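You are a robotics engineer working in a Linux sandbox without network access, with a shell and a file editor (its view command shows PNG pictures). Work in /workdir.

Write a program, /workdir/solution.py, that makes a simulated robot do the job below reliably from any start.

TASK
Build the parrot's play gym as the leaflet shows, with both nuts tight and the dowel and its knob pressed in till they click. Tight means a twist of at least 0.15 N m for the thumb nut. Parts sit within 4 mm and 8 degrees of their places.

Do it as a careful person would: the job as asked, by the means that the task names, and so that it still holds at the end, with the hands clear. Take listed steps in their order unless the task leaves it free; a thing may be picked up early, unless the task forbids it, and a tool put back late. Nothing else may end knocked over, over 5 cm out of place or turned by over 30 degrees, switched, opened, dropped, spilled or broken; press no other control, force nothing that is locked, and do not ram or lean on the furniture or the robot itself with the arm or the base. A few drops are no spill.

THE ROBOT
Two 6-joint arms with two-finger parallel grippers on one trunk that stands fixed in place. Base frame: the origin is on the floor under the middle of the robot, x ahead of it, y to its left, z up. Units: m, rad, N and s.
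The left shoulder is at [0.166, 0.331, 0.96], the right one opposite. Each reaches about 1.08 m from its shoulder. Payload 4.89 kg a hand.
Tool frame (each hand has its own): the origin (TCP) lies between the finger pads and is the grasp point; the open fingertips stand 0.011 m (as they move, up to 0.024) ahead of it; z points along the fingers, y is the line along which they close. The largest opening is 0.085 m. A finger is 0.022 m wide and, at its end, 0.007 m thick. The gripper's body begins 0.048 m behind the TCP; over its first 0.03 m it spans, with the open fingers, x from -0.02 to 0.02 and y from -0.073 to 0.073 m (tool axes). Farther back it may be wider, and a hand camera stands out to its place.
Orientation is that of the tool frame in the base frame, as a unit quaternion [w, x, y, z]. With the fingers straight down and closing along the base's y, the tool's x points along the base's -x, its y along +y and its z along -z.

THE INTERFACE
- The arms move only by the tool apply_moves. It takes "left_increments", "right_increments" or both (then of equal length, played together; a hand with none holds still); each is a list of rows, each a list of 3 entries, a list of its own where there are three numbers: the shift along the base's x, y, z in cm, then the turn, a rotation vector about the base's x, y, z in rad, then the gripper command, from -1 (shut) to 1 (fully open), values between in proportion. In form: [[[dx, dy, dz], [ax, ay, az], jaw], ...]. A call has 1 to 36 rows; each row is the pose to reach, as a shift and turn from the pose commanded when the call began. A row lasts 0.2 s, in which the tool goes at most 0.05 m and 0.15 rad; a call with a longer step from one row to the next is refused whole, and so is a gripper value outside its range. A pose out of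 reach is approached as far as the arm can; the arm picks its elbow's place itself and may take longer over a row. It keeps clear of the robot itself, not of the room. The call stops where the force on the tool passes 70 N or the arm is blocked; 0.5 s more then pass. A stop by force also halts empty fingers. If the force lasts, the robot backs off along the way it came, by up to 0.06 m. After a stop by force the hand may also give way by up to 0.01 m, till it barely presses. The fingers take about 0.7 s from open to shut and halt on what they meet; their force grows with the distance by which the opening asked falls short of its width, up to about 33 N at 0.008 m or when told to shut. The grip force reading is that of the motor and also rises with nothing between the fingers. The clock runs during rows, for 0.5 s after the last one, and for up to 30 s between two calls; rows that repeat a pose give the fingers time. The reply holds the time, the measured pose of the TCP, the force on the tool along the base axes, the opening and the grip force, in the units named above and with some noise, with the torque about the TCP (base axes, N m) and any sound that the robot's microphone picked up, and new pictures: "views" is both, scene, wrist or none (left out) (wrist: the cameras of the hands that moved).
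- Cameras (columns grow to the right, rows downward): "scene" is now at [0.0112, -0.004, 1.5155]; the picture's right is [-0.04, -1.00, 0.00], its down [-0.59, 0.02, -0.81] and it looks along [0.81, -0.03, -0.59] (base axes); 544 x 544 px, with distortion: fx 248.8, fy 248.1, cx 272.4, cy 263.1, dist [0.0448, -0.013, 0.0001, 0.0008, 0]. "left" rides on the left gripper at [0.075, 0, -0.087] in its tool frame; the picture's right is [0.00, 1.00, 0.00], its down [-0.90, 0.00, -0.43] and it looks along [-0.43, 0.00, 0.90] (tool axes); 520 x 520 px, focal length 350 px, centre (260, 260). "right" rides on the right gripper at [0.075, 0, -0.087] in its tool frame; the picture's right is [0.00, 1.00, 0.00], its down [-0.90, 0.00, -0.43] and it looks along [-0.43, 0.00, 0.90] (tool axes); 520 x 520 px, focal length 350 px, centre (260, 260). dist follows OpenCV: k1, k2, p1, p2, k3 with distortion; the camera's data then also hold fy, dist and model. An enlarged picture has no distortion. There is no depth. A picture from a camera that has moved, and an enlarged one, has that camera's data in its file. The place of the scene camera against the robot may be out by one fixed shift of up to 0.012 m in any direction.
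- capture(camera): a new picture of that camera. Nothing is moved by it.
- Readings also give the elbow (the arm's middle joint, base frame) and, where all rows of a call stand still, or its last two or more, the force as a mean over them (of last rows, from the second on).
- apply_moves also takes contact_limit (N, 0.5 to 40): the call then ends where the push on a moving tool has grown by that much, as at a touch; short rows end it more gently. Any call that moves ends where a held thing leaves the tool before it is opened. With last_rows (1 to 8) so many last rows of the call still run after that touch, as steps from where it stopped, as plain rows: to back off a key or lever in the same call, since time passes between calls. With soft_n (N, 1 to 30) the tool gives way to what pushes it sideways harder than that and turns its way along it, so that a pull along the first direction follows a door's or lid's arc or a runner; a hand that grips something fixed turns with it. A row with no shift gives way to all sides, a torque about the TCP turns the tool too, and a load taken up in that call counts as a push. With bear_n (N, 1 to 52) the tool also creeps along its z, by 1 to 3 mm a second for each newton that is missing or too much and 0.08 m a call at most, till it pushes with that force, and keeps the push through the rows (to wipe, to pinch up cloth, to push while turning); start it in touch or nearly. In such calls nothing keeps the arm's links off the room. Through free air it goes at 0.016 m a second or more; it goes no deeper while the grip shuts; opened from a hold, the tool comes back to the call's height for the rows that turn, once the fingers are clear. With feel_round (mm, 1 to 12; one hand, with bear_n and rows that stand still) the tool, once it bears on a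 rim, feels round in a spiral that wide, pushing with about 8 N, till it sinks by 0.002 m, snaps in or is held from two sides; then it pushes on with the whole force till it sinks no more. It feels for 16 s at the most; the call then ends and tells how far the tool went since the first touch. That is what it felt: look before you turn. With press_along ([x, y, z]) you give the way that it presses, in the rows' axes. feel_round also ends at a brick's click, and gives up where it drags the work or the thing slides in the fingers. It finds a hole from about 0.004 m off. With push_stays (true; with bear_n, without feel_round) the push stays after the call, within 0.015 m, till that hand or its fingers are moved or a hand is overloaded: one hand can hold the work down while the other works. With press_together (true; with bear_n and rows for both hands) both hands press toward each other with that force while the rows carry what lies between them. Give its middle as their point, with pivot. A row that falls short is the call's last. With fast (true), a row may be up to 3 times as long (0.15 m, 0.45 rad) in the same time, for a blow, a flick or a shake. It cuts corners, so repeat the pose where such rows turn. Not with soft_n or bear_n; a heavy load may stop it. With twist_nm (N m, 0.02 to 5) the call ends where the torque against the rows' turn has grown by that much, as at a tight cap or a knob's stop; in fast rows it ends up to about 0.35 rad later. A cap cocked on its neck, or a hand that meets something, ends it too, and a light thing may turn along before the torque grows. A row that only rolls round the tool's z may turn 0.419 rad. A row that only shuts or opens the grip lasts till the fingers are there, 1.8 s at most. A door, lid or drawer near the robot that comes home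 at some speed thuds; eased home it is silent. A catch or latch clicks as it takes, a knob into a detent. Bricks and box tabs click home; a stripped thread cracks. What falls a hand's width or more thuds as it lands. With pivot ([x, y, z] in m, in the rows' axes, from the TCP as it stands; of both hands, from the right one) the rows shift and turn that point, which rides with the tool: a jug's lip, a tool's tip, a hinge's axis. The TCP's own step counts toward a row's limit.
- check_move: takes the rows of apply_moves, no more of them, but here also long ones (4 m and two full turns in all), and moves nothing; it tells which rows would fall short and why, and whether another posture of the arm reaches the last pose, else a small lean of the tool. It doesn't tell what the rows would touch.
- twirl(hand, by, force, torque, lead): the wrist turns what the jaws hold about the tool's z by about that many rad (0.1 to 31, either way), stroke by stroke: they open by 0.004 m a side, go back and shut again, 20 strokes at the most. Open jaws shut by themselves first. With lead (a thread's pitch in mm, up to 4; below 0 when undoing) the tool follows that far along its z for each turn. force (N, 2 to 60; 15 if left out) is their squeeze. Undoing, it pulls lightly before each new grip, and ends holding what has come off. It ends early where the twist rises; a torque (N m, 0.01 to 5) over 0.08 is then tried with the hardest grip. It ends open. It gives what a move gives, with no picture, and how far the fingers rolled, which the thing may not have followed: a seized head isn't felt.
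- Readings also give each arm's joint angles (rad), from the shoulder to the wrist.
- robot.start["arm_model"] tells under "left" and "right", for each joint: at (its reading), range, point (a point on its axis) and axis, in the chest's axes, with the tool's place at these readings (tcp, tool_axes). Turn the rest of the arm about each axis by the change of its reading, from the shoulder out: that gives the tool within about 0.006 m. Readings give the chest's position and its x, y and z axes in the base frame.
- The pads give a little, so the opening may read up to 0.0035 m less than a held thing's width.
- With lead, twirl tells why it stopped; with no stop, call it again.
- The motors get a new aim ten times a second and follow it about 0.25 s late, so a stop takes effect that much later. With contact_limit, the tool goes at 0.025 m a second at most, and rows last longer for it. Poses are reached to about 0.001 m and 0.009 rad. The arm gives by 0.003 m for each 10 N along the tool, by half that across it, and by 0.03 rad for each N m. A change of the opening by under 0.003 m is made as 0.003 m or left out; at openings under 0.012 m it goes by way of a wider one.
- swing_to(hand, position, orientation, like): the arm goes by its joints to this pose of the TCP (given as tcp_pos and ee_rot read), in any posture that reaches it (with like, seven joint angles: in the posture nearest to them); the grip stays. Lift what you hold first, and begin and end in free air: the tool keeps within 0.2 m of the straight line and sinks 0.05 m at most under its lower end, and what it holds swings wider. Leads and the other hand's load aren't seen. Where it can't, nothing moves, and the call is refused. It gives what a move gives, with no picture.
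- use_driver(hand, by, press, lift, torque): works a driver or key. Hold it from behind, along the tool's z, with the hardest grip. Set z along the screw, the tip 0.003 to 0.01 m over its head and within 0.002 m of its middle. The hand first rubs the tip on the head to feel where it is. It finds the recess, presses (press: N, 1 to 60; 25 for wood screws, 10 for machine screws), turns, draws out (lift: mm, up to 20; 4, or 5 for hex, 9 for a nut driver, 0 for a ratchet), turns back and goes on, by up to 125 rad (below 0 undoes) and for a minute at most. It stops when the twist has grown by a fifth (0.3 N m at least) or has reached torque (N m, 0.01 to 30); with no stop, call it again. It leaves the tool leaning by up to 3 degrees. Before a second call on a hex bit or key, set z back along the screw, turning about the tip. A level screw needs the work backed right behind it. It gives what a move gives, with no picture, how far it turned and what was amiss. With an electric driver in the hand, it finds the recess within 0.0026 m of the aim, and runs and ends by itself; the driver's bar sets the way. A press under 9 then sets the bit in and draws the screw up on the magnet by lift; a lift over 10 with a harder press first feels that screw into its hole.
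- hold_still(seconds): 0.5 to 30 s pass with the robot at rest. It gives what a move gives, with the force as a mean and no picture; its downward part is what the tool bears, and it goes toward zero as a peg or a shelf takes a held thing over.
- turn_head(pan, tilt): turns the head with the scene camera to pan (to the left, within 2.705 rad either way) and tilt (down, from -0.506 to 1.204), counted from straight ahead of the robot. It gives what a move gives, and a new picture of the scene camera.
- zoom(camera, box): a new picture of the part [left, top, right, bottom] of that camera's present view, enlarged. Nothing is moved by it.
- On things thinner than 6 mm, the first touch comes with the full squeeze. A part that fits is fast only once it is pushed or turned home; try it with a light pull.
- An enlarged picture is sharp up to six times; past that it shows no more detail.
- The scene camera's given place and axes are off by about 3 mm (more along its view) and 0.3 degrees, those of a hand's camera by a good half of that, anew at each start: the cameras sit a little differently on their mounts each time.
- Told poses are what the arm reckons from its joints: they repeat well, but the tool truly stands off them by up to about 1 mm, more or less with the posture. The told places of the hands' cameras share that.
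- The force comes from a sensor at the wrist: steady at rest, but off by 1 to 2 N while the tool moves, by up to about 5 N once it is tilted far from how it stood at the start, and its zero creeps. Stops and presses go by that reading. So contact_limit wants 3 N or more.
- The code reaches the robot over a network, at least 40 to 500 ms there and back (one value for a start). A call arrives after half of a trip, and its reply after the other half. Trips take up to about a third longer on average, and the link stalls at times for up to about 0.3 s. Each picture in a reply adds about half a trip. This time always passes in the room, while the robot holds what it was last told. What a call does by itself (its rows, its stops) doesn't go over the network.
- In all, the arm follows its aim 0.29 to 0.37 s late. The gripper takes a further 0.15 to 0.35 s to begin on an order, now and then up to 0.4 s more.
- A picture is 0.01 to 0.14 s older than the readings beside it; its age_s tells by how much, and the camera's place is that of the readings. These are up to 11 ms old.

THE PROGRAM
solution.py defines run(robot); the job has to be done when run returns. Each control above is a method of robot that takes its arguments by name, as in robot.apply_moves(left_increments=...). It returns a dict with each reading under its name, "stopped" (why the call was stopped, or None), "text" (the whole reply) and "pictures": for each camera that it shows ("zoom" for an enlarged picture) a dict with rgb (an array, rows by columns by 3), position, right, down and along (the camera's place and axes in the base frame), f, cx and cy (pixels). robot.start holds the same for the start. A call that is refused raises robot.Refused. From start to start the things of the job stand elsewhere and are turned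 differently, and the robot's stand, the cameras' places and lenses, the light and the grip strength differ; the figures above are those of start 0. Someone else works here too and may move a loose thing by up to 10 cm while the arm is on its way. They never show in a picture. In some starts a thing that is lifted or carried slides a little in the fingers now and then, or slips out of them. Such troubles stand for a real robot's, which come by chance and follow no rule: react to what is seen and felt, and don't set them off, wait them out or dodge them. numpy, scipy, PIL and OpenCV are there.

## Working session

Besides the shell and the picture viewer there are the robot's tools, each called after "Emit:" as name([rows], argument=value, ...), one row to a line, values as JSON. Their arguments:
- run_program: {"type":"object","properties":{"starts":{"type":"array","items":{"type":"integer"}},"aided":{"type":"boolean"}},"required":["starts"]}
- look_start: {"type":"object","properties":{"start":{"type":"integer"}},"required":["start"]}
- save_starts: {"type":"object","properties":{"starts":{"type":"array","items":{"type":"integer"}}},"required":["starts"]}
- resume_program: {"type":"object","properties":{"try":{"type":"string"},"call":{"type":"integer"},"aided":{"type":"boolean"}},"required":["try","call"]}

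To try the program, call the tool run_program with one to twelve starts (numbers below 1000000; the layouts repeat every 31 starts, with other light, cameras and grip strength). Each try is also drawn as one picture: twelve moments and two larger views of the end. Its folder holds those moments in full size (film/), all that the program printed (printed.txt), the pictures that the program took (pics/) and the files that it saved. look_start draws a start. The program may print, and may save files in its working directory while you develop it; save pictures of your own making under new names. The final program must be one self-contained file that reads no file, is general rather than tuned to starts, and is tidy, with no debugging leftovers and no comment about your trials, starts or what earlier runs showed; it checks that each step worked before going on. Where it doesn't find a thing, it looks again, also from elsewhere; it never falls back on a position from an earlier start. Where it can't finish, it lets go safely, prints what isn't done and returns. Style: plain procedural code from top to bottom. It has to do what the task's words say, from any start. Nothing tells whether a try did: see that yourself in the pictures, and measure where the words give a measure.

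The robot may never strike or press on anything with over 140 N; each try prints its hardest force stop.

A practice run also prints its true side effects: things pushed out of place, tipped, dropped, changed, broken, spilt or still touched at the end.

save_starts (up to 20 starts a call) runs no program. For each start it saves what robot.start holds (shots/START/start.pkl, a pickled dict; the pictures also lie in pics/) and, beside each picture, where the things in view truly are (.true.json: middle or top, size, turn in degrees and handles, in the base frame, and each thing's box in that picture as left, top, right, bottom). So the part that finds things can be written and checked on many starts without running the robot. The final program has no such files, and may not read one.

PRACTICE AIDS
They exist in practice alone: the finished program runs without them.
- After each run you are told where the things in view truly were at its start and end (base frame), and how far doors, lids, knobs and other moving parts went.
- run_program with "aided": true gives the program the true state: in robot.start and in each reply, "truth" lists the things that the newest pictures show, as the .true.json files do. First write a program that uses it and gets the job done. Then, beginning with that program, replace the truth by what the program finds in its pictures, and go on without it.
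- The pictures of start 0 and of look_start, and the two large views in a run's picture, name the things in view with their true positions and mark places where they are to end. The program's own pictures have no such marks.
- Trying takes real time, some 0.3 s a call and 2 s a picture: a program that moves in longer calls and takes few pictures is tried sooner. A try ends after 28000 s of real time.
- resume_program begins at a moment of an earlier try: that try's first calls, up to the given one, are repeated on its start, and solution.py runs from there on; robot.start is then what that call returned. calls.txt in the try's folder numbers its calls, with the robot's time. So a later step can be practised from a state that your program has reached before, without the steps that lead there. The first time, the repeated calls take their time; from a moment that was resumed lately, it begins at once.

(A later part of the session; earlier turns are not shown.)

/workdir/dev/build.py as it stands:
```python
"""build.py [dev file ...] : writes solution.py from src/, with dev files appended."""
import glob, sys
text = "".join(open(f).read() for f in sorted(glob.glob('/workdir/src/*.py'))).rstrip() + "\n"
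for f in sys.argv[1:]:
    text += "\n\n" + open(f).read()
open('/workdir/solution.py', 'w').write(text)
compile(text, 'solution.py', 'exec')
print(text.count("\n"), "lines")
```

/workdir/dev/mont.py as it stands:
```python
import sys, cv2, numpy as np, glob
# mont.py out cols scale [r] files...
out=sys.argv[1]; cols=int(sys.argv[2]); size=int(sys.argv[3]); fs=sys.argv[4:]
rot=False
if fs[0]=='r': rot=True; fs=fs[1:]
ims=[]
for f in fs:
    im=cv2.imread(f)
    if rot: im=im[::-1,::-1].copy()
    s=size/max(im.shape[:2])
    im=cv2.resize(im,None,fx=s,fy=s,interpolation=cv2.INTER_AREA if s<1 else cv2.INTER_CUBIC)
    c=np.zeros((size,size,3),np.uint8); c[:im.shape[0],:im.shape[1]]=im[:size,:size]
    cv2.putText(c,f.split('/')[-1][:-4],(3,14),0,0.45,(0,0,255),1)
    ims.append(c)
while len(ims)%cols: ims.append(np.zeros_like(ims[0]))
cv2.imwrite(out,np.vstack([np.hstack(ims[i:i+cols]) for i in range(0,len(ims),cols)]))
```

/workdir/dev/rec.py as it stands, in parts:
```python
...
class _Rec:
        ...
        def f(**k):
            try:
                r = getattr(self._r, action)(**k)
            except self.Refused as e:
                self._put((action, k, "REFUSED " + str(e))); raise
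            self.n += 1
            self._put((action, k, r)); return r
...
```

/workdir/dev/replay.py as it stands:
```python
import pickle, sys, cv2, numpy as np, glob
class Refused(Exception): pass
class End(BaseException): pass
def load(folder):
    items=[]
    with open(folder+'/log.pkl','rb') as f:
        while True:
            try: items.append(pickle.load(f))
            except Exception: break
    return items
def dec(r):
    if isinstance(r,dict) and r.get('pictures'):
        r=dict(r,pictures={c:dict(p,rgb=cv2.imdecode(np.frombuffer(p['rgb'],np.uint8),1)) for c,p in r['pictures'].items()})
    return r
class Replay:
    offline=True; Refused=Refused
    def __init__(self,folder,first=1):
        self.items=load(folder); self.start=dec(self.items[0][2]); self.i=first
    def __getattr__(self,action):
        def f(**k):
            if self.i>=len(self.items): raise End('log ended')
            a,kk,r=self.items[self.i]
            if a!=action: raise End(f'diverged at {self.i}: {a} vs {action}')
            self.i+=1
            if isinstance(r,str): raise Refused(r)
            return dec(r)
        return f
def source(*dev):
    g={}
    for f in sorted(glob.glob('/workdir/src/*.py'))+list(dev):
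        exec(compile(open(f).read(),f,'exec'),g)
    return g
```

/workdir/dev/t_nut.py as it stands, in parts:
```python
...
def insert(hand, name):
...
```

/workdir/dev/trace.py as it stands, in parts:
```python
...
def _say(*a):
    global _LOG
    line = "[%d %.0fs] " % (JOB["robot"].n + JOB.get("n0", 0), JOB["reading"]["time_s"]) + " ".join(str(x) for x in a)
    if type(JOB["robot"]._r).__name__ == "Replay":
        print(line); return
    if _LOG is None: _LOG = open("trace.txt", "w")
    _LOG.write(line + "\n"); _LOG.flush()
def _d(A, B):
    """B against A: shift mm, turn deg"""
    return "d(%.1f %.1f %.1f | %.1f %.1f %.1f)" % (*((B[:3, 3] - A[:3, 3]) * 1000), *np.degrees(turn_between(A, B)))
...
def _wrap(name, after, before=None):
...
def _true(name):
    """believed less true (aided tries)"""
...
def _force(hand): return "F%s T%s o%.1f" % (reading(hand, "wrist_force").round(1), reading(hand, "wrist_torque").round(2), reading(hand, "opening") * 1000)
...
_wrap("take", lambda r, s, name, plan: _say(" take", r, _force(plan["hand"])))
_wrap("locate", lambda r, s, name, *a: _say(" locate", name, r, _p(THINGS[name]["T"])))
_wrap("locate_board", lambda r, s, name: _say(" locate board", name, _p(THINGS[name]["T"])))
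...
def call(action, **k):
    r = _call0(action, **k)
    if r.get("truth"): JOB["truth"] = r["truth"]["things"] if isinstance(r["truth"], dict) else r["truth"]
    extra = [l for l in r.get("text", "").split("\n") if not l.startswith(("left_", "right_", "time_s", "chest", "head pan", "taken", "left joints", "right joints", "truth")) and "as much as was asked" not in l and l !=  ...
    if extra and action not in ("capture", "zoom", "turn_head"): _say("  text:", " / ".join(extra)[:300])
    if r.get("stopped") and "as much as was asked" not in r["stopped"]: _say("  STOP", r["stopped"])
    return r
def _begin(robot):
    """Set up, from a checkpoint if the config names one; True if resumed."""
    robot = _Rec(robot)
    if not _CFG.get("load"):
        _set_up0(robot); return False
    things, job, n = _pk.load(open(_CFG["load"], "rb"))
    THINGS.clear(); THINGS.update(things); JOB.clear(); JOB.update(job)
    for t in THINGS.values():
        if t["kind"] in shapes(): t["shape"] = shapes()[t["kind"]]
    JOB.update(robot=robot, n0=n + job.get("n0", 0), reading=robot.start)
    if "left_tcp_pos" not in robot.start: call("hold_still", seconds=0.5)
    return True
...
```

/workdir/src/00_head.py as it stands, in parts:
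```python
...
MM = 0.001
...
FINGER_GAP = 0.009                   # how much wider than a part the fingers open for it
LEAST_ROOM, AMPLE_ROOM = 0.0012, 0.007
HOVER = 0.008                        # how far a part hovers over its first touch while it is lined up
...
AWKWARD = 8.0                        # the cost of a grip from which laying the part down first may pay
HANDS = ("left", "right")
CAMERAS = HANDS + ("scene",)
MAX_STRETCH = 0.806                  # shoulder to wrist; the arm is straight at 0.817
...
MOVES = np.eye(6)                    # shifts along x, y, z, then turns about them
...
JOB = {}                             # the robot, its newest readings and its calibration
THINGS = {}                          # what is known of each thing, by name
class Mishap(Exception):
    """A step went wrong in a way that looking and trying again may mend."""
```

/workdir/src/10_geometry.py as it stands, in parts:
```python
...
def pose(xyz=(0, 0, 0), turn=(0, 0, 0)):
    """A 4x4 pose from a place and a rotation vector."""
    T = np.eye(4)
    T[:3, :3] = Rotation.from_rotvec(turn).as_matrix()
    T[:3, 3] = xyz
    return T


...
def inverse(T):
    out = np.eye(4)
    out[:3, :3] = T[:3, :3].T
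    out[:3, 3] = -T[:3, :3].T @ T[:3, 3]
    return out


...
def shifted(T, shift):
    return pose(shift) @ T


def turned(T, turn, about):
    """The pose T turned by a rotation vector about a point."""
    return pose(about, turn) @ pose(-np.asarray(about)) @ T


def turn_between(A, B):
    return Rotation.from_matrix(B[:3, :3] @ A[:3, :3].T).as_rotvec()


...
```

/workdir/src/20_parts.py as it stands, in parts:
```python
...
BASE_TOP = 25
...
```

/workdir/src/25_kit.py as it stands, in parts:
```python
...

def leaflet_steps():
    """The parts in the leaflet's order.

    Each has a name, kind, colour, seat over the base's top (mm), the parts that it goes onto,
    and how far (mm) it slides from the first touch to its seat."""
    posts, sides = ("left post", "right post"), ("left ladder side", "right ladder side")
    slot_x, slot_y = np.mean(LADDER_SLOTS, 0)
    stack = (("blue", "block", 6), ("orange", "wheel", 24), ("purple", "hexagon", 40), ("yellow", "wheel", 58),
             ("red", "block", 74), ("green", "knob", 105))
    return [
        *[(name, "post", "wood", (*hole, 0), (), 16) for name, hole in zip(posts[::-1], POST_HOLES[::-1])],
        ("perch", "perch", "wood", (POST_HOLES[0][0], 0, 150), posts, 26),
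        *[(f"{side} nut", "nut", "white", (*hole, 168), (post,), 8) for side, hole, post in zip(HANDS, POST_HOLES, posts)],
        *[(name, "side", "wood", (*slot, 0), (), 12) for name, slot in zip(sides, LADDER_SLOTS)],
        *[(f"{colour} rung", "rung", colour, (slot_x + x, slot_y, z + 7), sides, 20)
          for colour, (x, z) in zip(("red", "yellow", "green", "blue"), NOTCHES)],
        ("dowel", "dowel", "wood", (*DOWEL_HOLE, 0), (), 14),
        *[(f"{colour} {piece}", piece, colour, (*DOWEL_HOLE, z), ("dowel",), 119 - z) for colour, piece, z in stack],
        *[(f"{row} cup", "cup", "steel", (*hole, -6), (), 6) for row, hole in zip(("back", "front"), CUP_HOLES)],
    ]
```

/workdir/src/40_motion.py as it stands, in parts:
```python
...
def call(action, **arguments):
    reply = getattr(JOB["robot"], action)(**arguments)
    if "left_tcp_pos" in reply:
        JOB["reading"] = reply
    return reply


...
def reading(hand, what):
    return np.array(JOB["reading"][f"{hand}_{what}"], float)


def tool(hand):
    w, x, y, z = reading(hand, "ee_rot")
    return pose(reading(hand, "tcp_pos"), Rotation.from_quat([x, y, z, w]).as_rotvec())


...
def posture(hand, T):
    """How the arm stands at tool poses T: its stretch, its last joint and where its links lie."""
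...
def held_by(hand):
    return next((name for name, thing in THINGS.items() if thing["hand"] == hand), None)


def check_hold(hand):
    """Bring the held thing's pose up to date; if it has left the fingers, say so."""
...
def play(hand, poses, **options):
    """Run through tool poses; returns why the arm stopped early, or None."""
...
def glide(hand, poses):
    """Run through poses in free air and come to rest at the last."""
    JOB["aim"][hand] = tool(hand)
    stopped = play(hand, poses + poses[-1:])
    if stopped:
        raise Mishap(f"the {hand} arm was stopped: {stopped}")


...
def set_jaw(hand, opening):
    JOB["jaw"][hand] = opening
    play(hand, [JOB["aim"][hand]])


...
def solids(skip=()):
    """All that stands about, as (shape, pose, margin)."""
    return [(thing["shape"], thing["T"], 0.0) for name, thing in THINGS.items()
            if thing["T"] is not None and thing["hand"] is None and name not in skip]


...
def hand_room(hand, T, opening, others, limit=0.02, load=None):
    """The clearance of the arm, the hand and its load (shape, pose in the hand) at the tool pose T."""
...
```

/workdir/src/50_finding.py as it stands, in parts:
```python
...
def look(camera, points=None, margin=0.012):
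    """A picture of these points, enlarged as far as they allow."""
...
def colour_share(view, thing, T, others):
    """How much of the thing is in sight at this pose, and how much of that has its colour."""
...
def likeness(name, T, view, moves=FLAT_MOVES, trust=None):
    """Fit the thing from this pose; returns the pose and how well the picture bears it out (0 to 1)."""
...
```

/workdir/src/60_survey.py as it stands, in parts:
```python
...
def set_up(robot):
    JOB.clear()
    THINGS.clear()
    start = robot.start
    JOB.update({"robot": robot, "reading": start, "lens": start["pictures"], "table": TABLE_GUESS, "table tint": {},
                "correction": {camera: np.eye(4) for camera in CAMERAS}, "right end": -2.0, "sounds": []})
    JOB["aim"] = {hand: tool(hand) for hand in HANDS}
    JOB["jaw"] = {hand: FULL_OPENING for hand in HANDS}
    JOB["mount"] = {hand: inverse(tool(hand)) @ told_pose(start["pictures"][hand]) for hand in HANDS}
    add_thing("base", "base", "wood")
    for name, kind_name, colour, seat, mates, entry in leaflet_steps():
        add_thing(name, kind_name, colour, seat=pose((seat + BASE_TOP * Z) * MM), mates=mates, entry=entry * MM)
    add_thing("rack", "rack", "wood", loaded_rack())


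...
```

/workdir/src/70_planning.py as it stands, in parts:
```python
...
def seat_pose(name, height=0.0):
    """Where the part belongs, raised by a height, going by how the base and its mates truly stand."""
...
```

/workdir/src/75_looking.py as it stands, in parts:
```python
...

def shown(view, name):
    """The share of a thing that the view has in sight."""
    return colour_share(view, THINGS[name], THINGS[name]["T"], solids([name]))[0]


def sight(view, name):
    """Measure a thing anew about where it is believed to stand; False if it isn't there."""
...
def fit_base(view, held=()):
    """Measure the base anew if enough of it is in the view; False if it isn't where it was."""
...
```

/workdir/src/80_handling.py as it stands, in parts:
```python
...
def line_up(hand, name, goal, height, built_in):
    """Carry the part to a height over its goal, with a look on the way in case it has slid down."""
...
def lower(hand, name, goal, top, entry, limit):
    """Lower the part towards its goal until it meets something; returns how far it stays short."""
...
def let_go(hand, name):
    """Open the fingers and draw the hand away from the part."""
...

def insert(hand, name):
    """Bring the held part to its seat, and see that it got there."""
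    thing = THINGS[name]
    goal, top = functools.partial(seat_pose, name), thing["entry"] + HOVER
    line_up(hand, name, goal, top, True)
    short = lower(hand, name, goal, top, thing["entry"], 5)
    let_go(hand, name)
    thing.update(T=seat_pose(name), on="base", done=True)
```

```bash
cd /workdir && P=runs/012_start0/pics; python dev/mont.py dev/a.png 4 330 r $P/095_right.png $P/102_right.png $P/104_right.png $P/110_right.png $P/127_right.png $P/158_right.png $P/188_right.png $P/212_right.png && python - <<'E'
import sys; sys.path.insert(0,'dev')
from replay import *
it=load('runs/012_start0')
for i in (11,101,104):
    a,k,r=it[i]; print(i,a,r.keys() if i==104 else '', r.get('truth'))
print(it[101][2]['text'])
E
```

```text
11 capture  [{'name': 'play gym base', 'centre': [0.891, 0.073, 0.752], 'size': [0.32, 0.2, 0.025], 'yaw': -89.0, 'tilt': 0, 'foot_top_z': [0.74, 0.765]}, {'name': 'perch post', 'centre': [0.961, -0.061, 0.844], 'size': [0.022, 0.022, 0.193], 'yaw': -89.0, 'tilt': 0, 'foot_top_z': [0.748, 0.941]}, {'name': 'perch post', 'centre': [0.957, 0.209, 0.844], 'size': [0.022, 0.022, 0.193], 'yaw': -89.0, 'tilt': 0, 'foot_top_z': [0.748, 0.941]}, {'name': 'long perch', 'centre': [0.959, 0.074, 0.924], 'size': [0.304, 0.024, 0.018], 'yaw': -89.0, 'tilt': 0, 'foot_top_z': [0.915, 0.933]}, {'name': 'ladder side', 'centre': [0.891, 0.421, 0.814], 'size': [0.012, 0.128, 0.13], 'yaw': -94.0, 'tilt': 0, 'foot_top_z': [0.749, 0.879]}, {'name': 'ladder side', 'centre': [0.887, 0.367, 0.814], 'size': [0.012, 0.128, 0.13], 'yaw': -94.0, 'tilt': 0, 'foot_top_z': [0.749, 0.879]}, {'name': 'red rung', 'centre': [0.671, 0.272, 0.749], 'size': [0.113, 0.019, 0.019], 'yaw': -95.0, 'tilt': 0, 'foot_top_z': [0.74, 0.759]}, {'name': 'yellow rung', 'centre': [0.738, 0.44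, 0.749], 'size': [0.113, 0.019, 0.019], 'yaw': -31.0, 'tilt': 0, 'foot_top_z': [0.74, 0.759]}, {'name': 'green rung', 'centre': [0.765, 0.314, 0.749], 'size': [0.113, 0.019, 0.019], 'yaw': -103.0, 'tilt': 0, 'foot_top_z': [0.74, 0.759]}, {'name': 'blue rung', 'centre': [1.026, 0.389, 0.749], 'size': [0.113, 0.019, 0.019], 'yaw': -122.0, 'tilt': 0, 'foot_top_z': [0.74, 0.759]}, {'name': 'blue chew block', 'centre': [0.764, -0.171, 0.749], 'size': [0.032, 0.032, 0.018], 'yaw': 35.0, 'tilt': 0, 'foot_top_z': [0.74, 0.758]}, {'name': 'purple chew block', 'centre': [0.873, -0.13, 0.749], 'size': [0.04, 0.035, 0.018], 'yaw': -68.0, 'tilt': 0, 'foot_top_z': [0.74, 0.758]}, {'name': 'yellow chew wheel', 'centre': [0.692, -0.246, 0.748], 'size': [0.038, 0.038, 0.016], 'yaw': -127.0, 'tilt': 0, 'foot_top_z': [0.74, 0.756]}, {'name': 'red chew block', 'centre': [0.694, -0.418, 0.749], 'size': [0.032, 0.032, 0.018], 'yaw': -127.0, 'tilt': 0, 'foot_top_z': [0.74, 0.758]}, {'name': 'feed cup', 'centre': [0.845, -0.255, 0.758], 'size': [0.05, 0.05, 0.036], 'yaw': 152.0, 'tilt': 0, 'foot_top_z': [0.74, 0.776]}, {'name': 'feed cup', 'centre': [0.754, -0.323, 0.758], 'size': [0.05, 0.05, 0.036], 'yaw': 122.0, 'tilt': 0, 'foot_top_z': [0.74, 0.776]}]
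101 apply_moves  [{'name': 'play gym base', 'centre': [0.891, 0.073, 0.752], 'size': [0.32, 0.2, 0.025], 'yaw': -89.0, 'tilt': 0, 'foot_top_z': [0.74, 0.765]}, {'name': 'perch post', 'centre': [0.962, -0.061, 0.845], 'size': [0.022, 0.022, 0.193], 'yaw': -88.0, 'tilt': 0, 'foot_top_z': [0.748, 0.941]}, {'name': 'perch post', 'centre': [0.958, 0.209, 0.844], 'size': [0.022, 0.022, 0.193], 'yaw': -89.0, 'tilt': 0, 'foot_top_z': [0.748, 0.941]}, {'name': 'long perch', 'centre': [0.961, 0.074, 0.924], 'size': [0.304, 0.024, 0.018], 'yaw': -89.0, 'tilt': 0, 'foot_top_z': [0.915, 0.934]}, {'name': 'ladder side', 'centre': [0.891, 0.421, 0.814], 'size': [0.012, 0.128, 0.13], 'yaw': -94.0, 'tilt': 0, 'foot_top_z': [0.749, 0.879]}, {'name': 'ladder side', 'centre': [0.887, 0.367, 0.814], 'size': [0.012, 0.128, 0.13], 'yaw': -94.0, 'tilt': 0, 'foot_top_z': [0.749, 0.879]}, {'name': 'red rung', 'centre': [0.671, 0.272, 0.749], 'size': [0.113, 0.019, 0.019], 'yaw': -95.0, 'tilt': 0, 'foot_top_z': [0.74, 0.759]}, {'name': 'yellow rung', 'centre': [0.738, 0.44, 0.749], 'size': [0.113, 0.019, 0.019], 'yaw': -31.0, 'tilt': 0, 'foot_top_z': [0.74, 0.759]}, {'name': 'green rung', 'centre': [0.765, 0.314, 0.749], 'size': [0.113, 0.019, 0.019], 'yaw': -103.0, 'tilt': 0, 'foot_top_z': [0.74, 0.759]}, {'name': 'blue rung', 'centre': [1.026, 0.389, 0.749], 'size': [0.113, 0.019, 0.019], 'yaw': -122.0, 'tilt': 0, 'foot_top_z': [0.74, 0.759]}, {'name': 'blue chew block', 'centre': [0.764, -0.171, 0.749], 'size': [0.032, 0.032, 0.018], 'yaw': 35.0, 'tilt': 0, 'foot_top_z': [0.74, 0.758]}, {'name': 'purple chew block', 'centre': [0.873, -0.13, 0.749], 'size': [0.04, 0.035, 0.018], 'yaw': -68.0, 'tilt': 0, 'foot_top_z': [0.74, 0.758]}, {'name': 'yellow chew wheel', 'centre': [0.692, -0.246, 0.748],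 'size': [0.038, 0.038, 0.016], 'yaw': -127.0, 'tilt': 0, 'foot_top_z': [0.74, 0.756]}, {'name': 'red chew block', 'centre': [0.694, -0.418, 0.749], 'size': [0.032, 0.032, 0.018], 'yaw': -127.0, 'tilt': 0, 'foot_top_z': [0.74, 0.758]}, {'name': 'feed cup', 'centre': [0.845, -0.255, 0.758], 'size': [0.05, 0.05, 0.036], 'yaw': 152.0, 'tilt': 0, 'foot_top_z': [0.74, 0.776]}, {'name': 'feed cup', 'centre': [0.754, -0.323, 0.758], 'size': [0.05, 0.05, 0.036], 'yaw': 122.0, 'tilt': 0, 'foot_top_z': [0.74, 0.776]}]
104 capture dict_keys(['stopped', 'text', 'taken', 'truth', 'pictures']) [{'name': 'play gym base', 'centre': [0.891, 0.073, 0.752], 'size': [0.32, 0.2, 0.025], 'yaw': -89.0, 'tilt': 0, 'foot_top_z': [0.74, 0.765]}, {'name': 'perch post', 'centre': [0.961, -0.061, 0.844], 'size': [0.022, 0.022, 0.193], 'yaw': -88.0, 'tilt': 0, 'foot_top_z': [0.748, 0.941]}, {'name': 'perch post', 'centre': [0.957, 0.209, 0.844], 'size': [0.022, 0.022, 0.193], 'yaw': -89.0, 'tilt': 0, 'foot_top_z': [0.748, 0.941]}, {'name': 'long perch', 'centre': [0.959, 0.074, 0.924], 'size': [0.304, 0.024, 0.018], 'yaw': -89.0, 'tilt': 0, 'foot_top_z': [0.915, 0.933]}, {'name': 'ladder side', 'centre': [0.891, 0.421, 0.814], 'size': [0.012, 0.128, 0.13], 'yaw': -94.0, 'tilt': 0, 'foot_top_z': [0.749, 0.879]}, {'name': 'ladder side', 'centre': [0.887, 0.367, 0.814], 'size': [0.012, 0.128, 0.13], 'yaw': -94.0, 'tilt': 0, 'foot_top_z': [0.749, 0.879]}, {'name': 'red rung', 'centre': [0.671, 0.272, 0.749], 'size': [0.113, 0.019, 0.019], 'yaw': -95.0, 'tilt': 0, 'foot_top_z': [0.74, 0.759]}, {'name': 'yellow rung', 'centre': [0.738, 0.44, 0.749], 'size': [0.113, 0.019, 0.019], 'yaw': -31.0, 'tilt': 0, 'foot_top_z': [0.74, 0.759]}, {'name': 'green rung', 'centre': [0.765, 0.314, 0.749], 'size': [0.113, 0.019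, 0.019], 'yaw': -103.0, 'tilt': 0, 'foot_top_z': [0.74, 0.759]}, {'name': 'blue rung', 'centre': [1.026, 0.389, 0.749], 'size': [0.113, 0.019, 0.019], 'yaw': -122.0, 'tilt': 0, 'foot_top_z': [0.74, 0.759]}, {'name': 'blue chew block', 'centre': [0.764, -0.171, 0.749], 'size': [0.032, 0.032, 0.018], 'yaw': 35.0, 'tilt': 0, 'foot_top_z': [0.74, 0.758]}, {'name': 'purple chew block', 'centre': [0.873, -0.13, 0.749], 'size': [0.04, 0.035, 0.018], 'yaw': -68.0, 'tilt': 0, 'foot_top_z': [0.74, 0.758]}, {'name': 'yellow chew wheel', 'centre': [0.692, -0.246, 0.748], 'size': [0.038, 0.038, 0.016], 'yaw': -127.0, 'tilt': 0, 'foot_top_z': [0.74, 0.756]}, {'name': 'red chew block', 'centre': [0.694, -0.418, 0.749], 'size': [0.032, 0.032, 0.018], 'yaw': -127.0, 'tilt': 0, 'foot_top_z': [0.74, 0.758]}, {'name': 'feed cup', 'centre': [0.845, -0.255, 0.758], 'size': [0.05, 0.05, 0.036], 'yaw': 152.0, 'tilt': 0, 'foot_top_z': [0.74, 0.776]}, {'name': 'feed cup', 'centre': [0.754, -0.323, 0.758], 'size': [0.05, 0.05, 0.036], 'yaw': 122.0, 'tilt': 0, 'foot_top_z': [0.74, 0.776]}]
time_s: 447.4
left_tcp_pos: [0.4199, 0.5498, 1.1202]
left_ee_rot: [-0.003, -0.003, 1.0, 0.001]
left_wrist_force: [0.4, 0.7, 1.1]
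left_wrist_torque: [-0.09, 0.02, 0.01]
left_opening: 0.0268
left_grip_force: 0.0
left_joint angles: [-0.702, -0.318, 0.0, 1.892, 1.573, 1.574, -0.696]
left_elbow: [-0.037, 0.3292, 1.364]
right_tcp_pos: [0.9544, -0.0624, 0.9637]
right_ee_rot: [0.339, -0.106, 0.934, 0.042]
right_wrist_force: [0.7, -0.2, -1.3]
right_wrist_torque: [0.0, -0.02, 0.02]
right_opening: 0.026
right_grip_force: 33.0
right_joint angles: [0.241, 0.96, 0.0, 0.92, 2.578, 1.574, 0.014]
right_elbow: [0.3959, -0.3301, 1.2041]
right joints allow a turn about the tool's z of: [2.967, -2.967]
chest position: [0.0, 0.0002, 0.9599]
chest axes: [[1.0, 0.0002, 0.0], [-0.0002, 1.0, 0.0001], [0.0, -0.0001, 1.0]]
head pan, tilt: [0.002, 0.719]
stopped in row 10 (right hand): the torque grew by the amount asked; the commanded pose is now the measured one
```

View /workdir/dev/a.png

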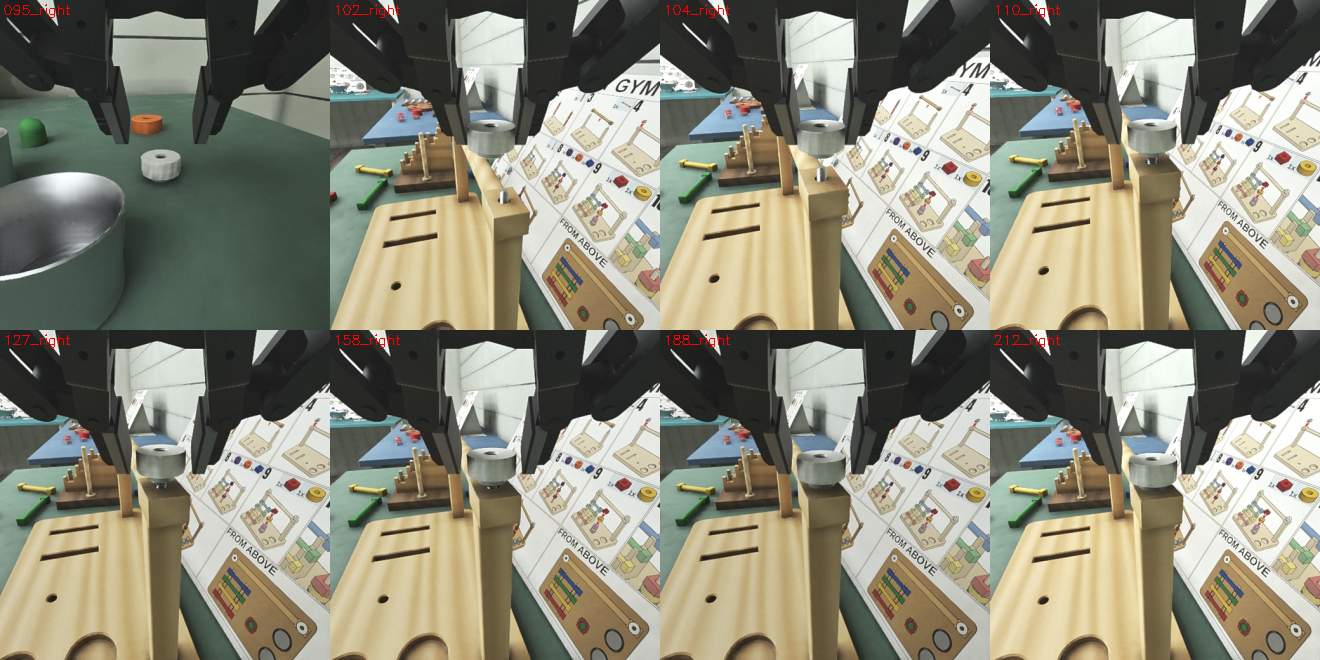

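```bash
cd /workdir && cat > dev/t_x.py <<'E'
def run(robot):
    _begin(robot)
    hand = "right"; JOB["jaw"][hand] = 0.0; JOB["aim"][hand] = T = tool(hand)
    axis = seat_pose("right nut")[:3, 3]
    for k in range(0, 22):
        U = turned(T, -0.03 * k * Z, axis)
        play(hand, [U] * 4)
        _say(k, "%.3f" % turn_between(T, tool(hand))[2], _force(hand), [v for a, v in JOB["reading"].items() if "right_mean" in a])
    look(hand)
    set_jaw(hand, 0.036); _say(_force(hand)); look(hand)
E
echo '{"load":"/workdir/runs/012_start0/ck/175.pkl"}' > dev/cfg.json
python dev/build.py dev/rec.py dev/trace.py dev/t_x.py; sed -n 168,172p runs/012_start0/calls.txt
```

```text
1784 lines
168 441.8 s apply_moves
169 443.5 s apply_moves
170 447.4 s apply_moves
171 448.9 s apply_moves
172 451.9 s apply_moves
```

Emit:
resume_program(try="012_start0", call=170)

```text
start 0: the program ran to its end; ended at 488 s after 25 calls; force stops 0; side effects: none; picture: runs/013_start0/film.png
truly, at the start (base frame, m): play gym base middle [0.889, 0.073, 0.752], turned -90.0 degrees; perch post middle [0.86, 0.479, 0.841], turned -94.0 degrees; perch post middle [0.934, 0.474, 0.841], turned -94.0 degrees; long perch middle [0.67, 0.01, 0.749], turned -84.0 degrees; ladder side middle [0.891, 0.421, 0.814], turned -94.0 degrees; ladder side middle [0.887, 0.367, 0.814], turned -94.0 degrees; red rung middle [0.671, 0.272, 0.749], turned -95.0 degrees; yellow rung middle [0.738, 0.44, 0.749], turned -31.0 degrees; green rung middle [0.765, 0.314, 0.749], turned -103.0 degrees; blue rung middle [1.026, 0.389, 0.749], turned -122.0 degrees; blue chew block middle [0.764, -0.171, 0.749], turned 35.0 degrees; orange chew wheel middle [0.96, -0.388, 0.748], turned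 -40.0 degrees; purple chew block middle [0.873, -0.13, 0.749], turned -68.0 degrees; yellow chew wheel middle [0.692, -0.246, 0.748], turned -127.0 degrees; red chew block middle [0.694, -0.418, 0.749], turned -127.0 degrees; feed cup middle [0.845, -0.255, 0.758], turned 152.0 degrees
truly, at the end (base frame, m): play gym base middle [0.891, 0.073, 0.752], turned -89.0 degrees; perch post middle [0.961, -0.061, 0.845], turned -89.0 degrees; perch post middle [0.958, 0.209, 0.845], turned -89.0 degrees; long perch middle [0.96, 0.074, 0.924], turned -89.0 degrees; ladder side middle [0.891, 0.421, 0.814], turned -94.0 degrees; ladder side middle [0.887, 0.367, 0.814], turned -94.0 degrees; red rung middle [0.671, 0.272, 0.749], turned -95.0 degrees; yellow rung middle [0.738, 0.44, 0.749], turned -31.0 degrees; green rung middle [0.765, 0.314, 0.749], turned -103.0 degrees; blue rung middle [1.026, 0.389, 0.749], turned -122.0 degrees; blue chew block middle [0.764, -0.171, 0.749], turned 35.0 degrees; orange chew wheel middle [0.96, -0.388, 0.748], turned -40.0 degrees; purple chew block middle [0.873, -0.13, 0.749], turned -68.0 degrees; yellow chew wheel middle [0.692, -0.246, 0.748], turned -127.0 degrees; red chew block middle [0.694, -0.418, 0.749], turned -127.0 degrees; feed cup middle [0.845, -0.255, 0.758], turned 152.0 degrees
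```

```bash
cd /workdir && cut -c1-200 runs/013_start0/trace.txt; cat runs/013_start0/printed.txt | head
```

```text
[176 450s] 0 0.006 F[ 0.1  0.1 -1. ] T[-0.04  0.02 -0.01] o26.0 [[0.6, -0.05, -0.95]]
[177 451s] 1 -0.022 F[ 0.4  0.  -1. ] T[ 0.02 -0.05  0.04] o26.0 [[0.43, -0.13, -1.1]]
[178 453s] 2 -0.046 F[-0.2 -1.2 -1.4] T[ 0.05 -0.12  0.22] o26.0 [[-0.04, -0.98, -1.35]]
[179 455s] 3 -0.076 F[ 0.  -1.1 -0.9] T[ 0.03 -0.03  0.24] o26.0 [[0.04, -1.21, -0.97]]
[180 456s] 4 -0.104 F[ 0.1 -0.8 -1.5] T[ 0.01 -0.06  0.25] o26.0 [[0.24, -0.72, -1.39]]
[181 458s] 5 -0.132 F[-0.5 -0.6 -1.2] T[0.02 0.02 0.25] o26.0 [[-0.3, -0.45, -1.22]]
[182 460s] 6 -0.164 F[ 0.1 -0.6 -1.4] T[-0.04 -0.03  0.28] o26.0 [[0.11, -0.5, -1.35]]
[183 462s] 7 -0.196 F[ 0.2 -1.2 -1.2] T[ 0.   -0.01  0.33] o26.0 [[0.19, -1.1, -1.32]]
[184 463s] 8 -0.221 F[-0.3 -0.6 -1.3] T[ 0.02 -0.07  0.26] o26.0 [[-0.5, -0.69, -1.29]]
[185 465s] 9 -0.252 F[ 0.4 -0.4 -1.7] T[-0.05 -0.16  0.3 ] o26.0 [[-0.02, -0.47, -1.71]]
[186 467s] 10 -0.283 F[-0.1 -0.6 -1.7] T[-0.03 -0.04  0.29] o26.0 [[-0.15, -0.27, -1.77]]
[187 469s] 11 -0.313 F[ 0.  -1.1 -1.8] T[-0.08 -0.14  0.36] o26.0 [[-0.5, -0.65, -1.75]]
[188 470s] 12 -0.341 F[ 0.1 -0.6 -1.6] T[-0.15 -0.13  0.32] o26.0 [[-0.2, -0.82, -1.6]]
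[189 472s] 13 -0.369 F[ 0.1 -0.8 -2.3] T[-0.12 -0.14  0.33] o26.0 [[-0.12, -1.06, -2.15]]
[190 474s] 14 -0.406 F[-0.4 -0.7 -1.5] T[-0.12  0.    0.33] o26.0 [[-0.42, -0.68, -1.64]]
[191 475s] 15 -0.429 F[ 0.1 -0.5 -1.7] T[-0.13 -0.08  0.33] o26.0 [[-0.12, -0.38, -1.76]]
[192 477s] 16 -0.461 F[ 0.4 -1.  -1.5] T[-0.08 -0.02  0.38] o26.0 [[-0.2, -0.93, -1.71]]
[193 479s] 17 -0.490 F[-0.5 -0.1 -1.7] T[-0.17  0.07  0.32] o26.0 [[-0.57, -0.24, -1.69]]
[194 481s] 18 -0.522 F[ 0.  -0.3 -1.8] T[-0.18 -0.1   0.36] o26.0 [[-0.27, -0.21, -1.68]]
[195 482s] 19 -0.552 F[ 0.3 -0.7 -1.9] T[-0.16 -0.12  0.4 ] o26.0 [[-0.09, -0.38, -1.78]]
[196 484s] 20 -0.580 F[-0.4 -0.1 -1.8] T[-0.14  0.01  0.38] o26.0 [[-0.72, 0.18, -1.8]]
[197 486s] 21 -0.610 F[-0.6  2.  -1.8] T[-0.07  0.04  0.43] o26.0 [[-0.47, 1.86, -1.82]]
[199 488s] F[ 0.8  0.8 -1.9] T[-0.18 -0.07 -0.09] o36.0
```

```bash
cd /workdir && python - <<'E'
p='src/80_handling.py'; s=open(p).read()
a=s.index('def insert')
s=s[:a].rstrip()+"\n\n\n"
open(p,'w').write(s)
open('src/85_fitting.py','w').write('''# ---------------------------------------------------------------- building in

def short_of_seat(name):
    return THINGS[name]["T"][2, 3] - seat_pose(name)[2, 3]


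def bear_down(hand, force, rows=6, **options):
    """Push straight down with this force."""
    play(hand, [tool(hand)] * rows, bear_n=force, press_along=[0, 0, -1], **options)
    JOB["aim"][hand] = tool(hand)


def press_home(hand):
    """Push down ever harder until a click is heard; False if none is."""
    for force in (20, 35, 52):
        if JOB["clicked"]:
            break
        bear_down(hand, force, 8)
    return JOB["clicked"]


def swing_limits(hand, name, T, opening):
    """How far (rad) the tool can swing about the nut's axis from the pose T, clockwise and back."""
    others, axis, limits = solids([name]), seat_pose(name)[:3, 3], []
    for way in (-1, 1):
        angle = 0.0
        while angle < 2.0:
            U = turned(T, way * (angle + 0.06) * Z, axis)
            if posture(hand, U)["stretch"] > MAX_STRETCH - 0.008 or hand_room(hand, U, opening, others, 2 * MM) < LEAST_ROOM:
                break
            angle += 0.06
        limits.append(way * angle)
    return limits


def arc(T, axis, start, end, step=0.12):
    return [turned(T, angle * Z, axis) for angle in np.linspace(start, end, int(abs(end - start) / step) + 2)[1:]]


def tighten(hand, name):
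    """Run the held nut down its stud, stroke by stroke, until it bears a twist."""
    thing, opening = THINGS[name], THINGS[name]["width"] + FINGER_GAP
    axis, T = seat_pose(name)[:3, 3], tool(hand)
    grip = shifted(T, -Z * max(0.0, short_of_seat(name) - 2 * MM))
    end, start = swing_limits(hand, name, grip, opening)
    angle, turns, slack = 0.0, 0.0, reading(hand, "wrist_torque")[2]
    while turns < 10 and start - end > 0.3:
        stopped = play(hand, arc(T, axis, angle, end), twist_nm=NUT_TWIST)
        reached = turn_between(T, tool(hand))[2]
        turns += (angle - reached) / (2 * np.pi)
        if stopped:
            play(hand, arc(T, axis, reached, reached - 0.1, 0.03) + [turned(T, (reached - 0.1) * Z, axis)] * 2)
            if reading(hand, "wrist_torque")[2] - slack > NUT_TWIST - 0.02:
                play(hand, [turned(T, (reached - 0.07) * Z, axis)])
                return
        thing["hand"] = None
        set_jaw(hand, opening)
        T, angle = grip, start
        glide(hand, arc(T, axis, reached, start))
        slack = reading(hand, "wrist_torque")[2]
        set_jaw(hand, 0.0)
        thing.update(hand=hand, in_hand=inverse(tool(hand)) @ seat_pose(name, max(0.0, 0.006 - turns * MM)))
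        check_hold(hand)
    raise Mishap(f"the {name} does not get tight")


def insert(hand, name):
    """Bring the held part to its seat, and see that it got there."""
    thing = THINGS[name]
    goal, top = functools.partial(seat_pose, name), thing["entry"] + HOVER
    JOB["clicked"] = False
    line_up(hand, name, goal, top, True)
    if lower(hand, name, goal, top, thing["entry"], 5) > thing["stop"] + 1.5 * MM:
        bear_down(hand, 12, feel_round=4)
    if thing["kind"] == "nut":
        tighten(hand, name)
    if thing["kind"] in ("dowel", "knob"):
        press_home(hand)
    let_go(hand, name)
    inspect(look(hand), name)
    thing.update(T=seat_pose(name), on="base", done=True)


''')
p='src/75_looking.py'; s=open(p).read()
s=s.replace('''def shown(view, name):
    """The share of a thing that the view has in sight."""
    return colour_share(view, THINGS[name], THINGS[name]["T"], solids([name]))[0]


''','')
s=s.rstrip()+'''


def inspect(view, name):
    """Measure how a part sits at its seat; returns its pose and likeness."""
    thing = THINGS[name]
    fit_base(view)
    trust = (0.7 * MM, 0.7 * MM, 2 * MM, 0.02, 0.02, 0.03)
    heights = np.arange(0, thing["entry"] + 0.006, 0.003)
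    fits = [likeness(name, seat_pose(name, height), view, MOVES, trust) for height in heights]
    JOB["fits"] = fits
    return max(fits, key=lambda fit: fit[1] + 0.05 * (fit is fits[0]))


'''
open(p,'w').write(s)
p='src/00_head.py'; s=open(p).read()
s=s.replace("HANDS = (","NUT_TWIST = 0.25                     # N m, well over the 0.15 that counts as tight\nHANDS = (",1)
open(p,'w').write(s)
p='src/40_motion.py'; s=open(p).read()
s=s.replace('''        JOB["reading"] = reply
    return reply''','''        JOB["reading"] = reply
    JOB["clicked"] |= "click" in reply["text"].lower()
    return reply''')
open(p,'w').write(s)
p='src/60_survey.py'; s=open(p).read()
s=s.replace('"sounds": []','"clicked": False')
s=s.replace('mates=mates, entry=entry * MM)','mates=mates, entry=entry * MM,\n                  stop=STOPS.get(kind_name, 0) * MM)')
open(p,'w').write(s)
p='src/25_kit.py'; s=open(p).read()
s=s.replace('''

def leaflet_steps''','''STOPS = {"nut": 5.5, "dowel": 8, "knob": 8}      # how far over its seat a part stops before it is turned or pressed


def leaflet_steps''',1)
open(p,'w').write(s)
p='dev/trace.py'; s=open(p).read()
s=s.replace('''_wrap("locate",''','''_wrap("inspect", lambda r, s, view, name: _say(" inspect %.2f (rival %.2f)" % (r[1], max([0] + [f[1] for f in JOB["fits"] if abs(f[0][2, 3] - r[0][2, 3]) > 0.002])), _d(seat_pose(name), r[0]), _true(name)))
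_wrap("bear_down", lambda r, s, hand, force, *a, **k: _say(" bear", force, k, _d(s, tool(hand)), _force(hand), "short %.1f" % (1000 * short_of_seat(held_by(hand))) if held_by(hand) else ""), lambda hand, *a, **k: tool(hand))
_wrap("tighten", lambda r, s, hand, name: _say(" tight after %d calls" % (JOB["robot"].n - s), _force(hand), "short %.1f" % (1000 * short_of_seat(name))), lambda *a: JOB["robot"].n)
_wrap("locate",''',1)
s=s.replace('''    JOB.update(robot=robot,''','''    JOB.setdefault("clicked", False)
    for name, kind_name, colour, seat, mates, entry in leaflet_steps():
        THINGS[name].update(seat=pose((seat + BASE_TOP * Z) * MM), mates=mates, entry=entry * MM, stop=STOPS.get(kind_name, 0) * MM)
    JOB.update(robot=robot,''')
s=s.replace('''if r.get("stopped") and "as much as was asked" not in r["stopped"]''','''if r.get("stopped") and "asked" not in r["stopped"]''')
open(p,'w').write(s)
E
echo '{"skip":["left nut"],"load":"/workdir/runs/012_start0/ck/175.pkl"}' > dev/cfg.json
python dev/build.py dev/rec.py dev/trace.py dev/t_steps.py
```

```text
1871 lines
```

Emit:
resume_program(try="012_start0", call=175, aided=true)

```text
start 0: the program ran to its end; ended at 903 s after 175 calls; force stops 0; side effects: none; picture: runs/014_start0/film.png
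truly, at the start (base frame, m): play gym base middle [0.889, 0.073, 0.752], turned -90.0 degrees; perch post middle [0.86, 0.479, 0.841], turned -94.0 degrees; perch post middle [0.934, 0.474, 0.841], turned -94.0 degrees; long perch middle [0.67, 0.01, 0.749], turned -84.0 degrees; ladder side middle [0.891, 0.421, 0.814], turned -94.0 degrees; ladder side middle [0.887, 0.367, 0.814], turned -94.0 degrees; red rung middle [0.671, 0.272, 0.749], turned -95.0 degrees; yellow rung middle [0.738, 0.44, 0.749], turned -31.0 degrees; green rung middle [0.765, 0.314, 0.749], turned -103.0 degrees; blue rung middle [1.026, 0.389, 0.749], turned -122.0 degrees; blue chew block middle [0.764, -0.171, 0.749], turned 35.0 degrees; orange chew wheel middle [0.96, -0.388, 0.748], turned -40.0 degrees; purple chew block middle [0.873, -0.13, 0.749], turned -68.0 degrees; yellow chew wheel middle [0.692, -0.246, 0.748], turned -127.0 degrees; red chew block middle [0.694, -0.418, 0.749], turned -127.0 degrees; feed cup middle [0.845, -0.255, 0.758], turned 152.0 degrees
truly, at the end (base frame, m): play gym base middle [0.891, 0.073, 0.752], turned -89.0 degrees; perch post middle [0.956, 0.209, 0.844], turned -89.0 degrees; long perch middle [0.959, 0.075, 0.924], turned -88.0 degrees; ladder side middle [0.862, 0.18, 0.817], turned -89.0 degrees; ladder side middle [0.863, 0.114, 0.817], turned -89.0 degrees; red rung middle [0.815, 0.147, 0.798], turned 91.0 degrees; yellow rung middle [0.847, 0.146, 0.824], turned -89.0 degrees; green rung middle [0.879, 0.147, 0.85], turned 91.0 degrees; blue rung middle [0.911, 0.149, 0.876], turned 91.0 degrees; blue chew block middle [0.831, 0.022, 0.774], turned 95.0 degrees; orange chew wheel middle [0.866, 0.047, 0.783], turned 4.0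 degrees; purple chew block middle [0.856, 0.027, 0.8], turned -85.0 degrees; yellow chew wheel middle [0.726, -0.19, 0.748], turned -105.0 degrees; red chew block middle [0.694, -0.418, 0.749], turned -127.0 degrees; feed cup middle [0.845, -0.255, 0.758], turned 152.0 degrees; feed cup middle [0.754, -0.323, 0.758], turned 122.0 degrees
"in_hand"])))
    ~~~~~~^^^^^^^^^^^^^^^^^^^^^^^^^^^^^^^^^^^^^^^^^^^^^^^^^^^^^^^^^^^^^^^^^^^^^^^^
  File "solution.py", line 1798, in g
    r = f(*a, **k)
  File "solution.py", line 806, in travel
    glide(hand, poses)
    ~~~~~^^^^^^^^^^^^^
  File "solution.py", line 1798, in g
    r = f(*a, **k)
  File "solution.py", line 671, in glide
    stopped = play(hand, poses + poses[-1:])
  File "solution.py", line 1798, in g
    r = f(*a, **k)
  File "solution.py", line 662, in play
    check_hold(hand)
    ~~~~~~~~~~^^^^^^
  File "solution.py", line 651, in check_hold
    raise Mishap(f"the {name} has slipped out of the fingers")
<run_path>.Mishap: the yellow wheel has slipped out of the fingers
```

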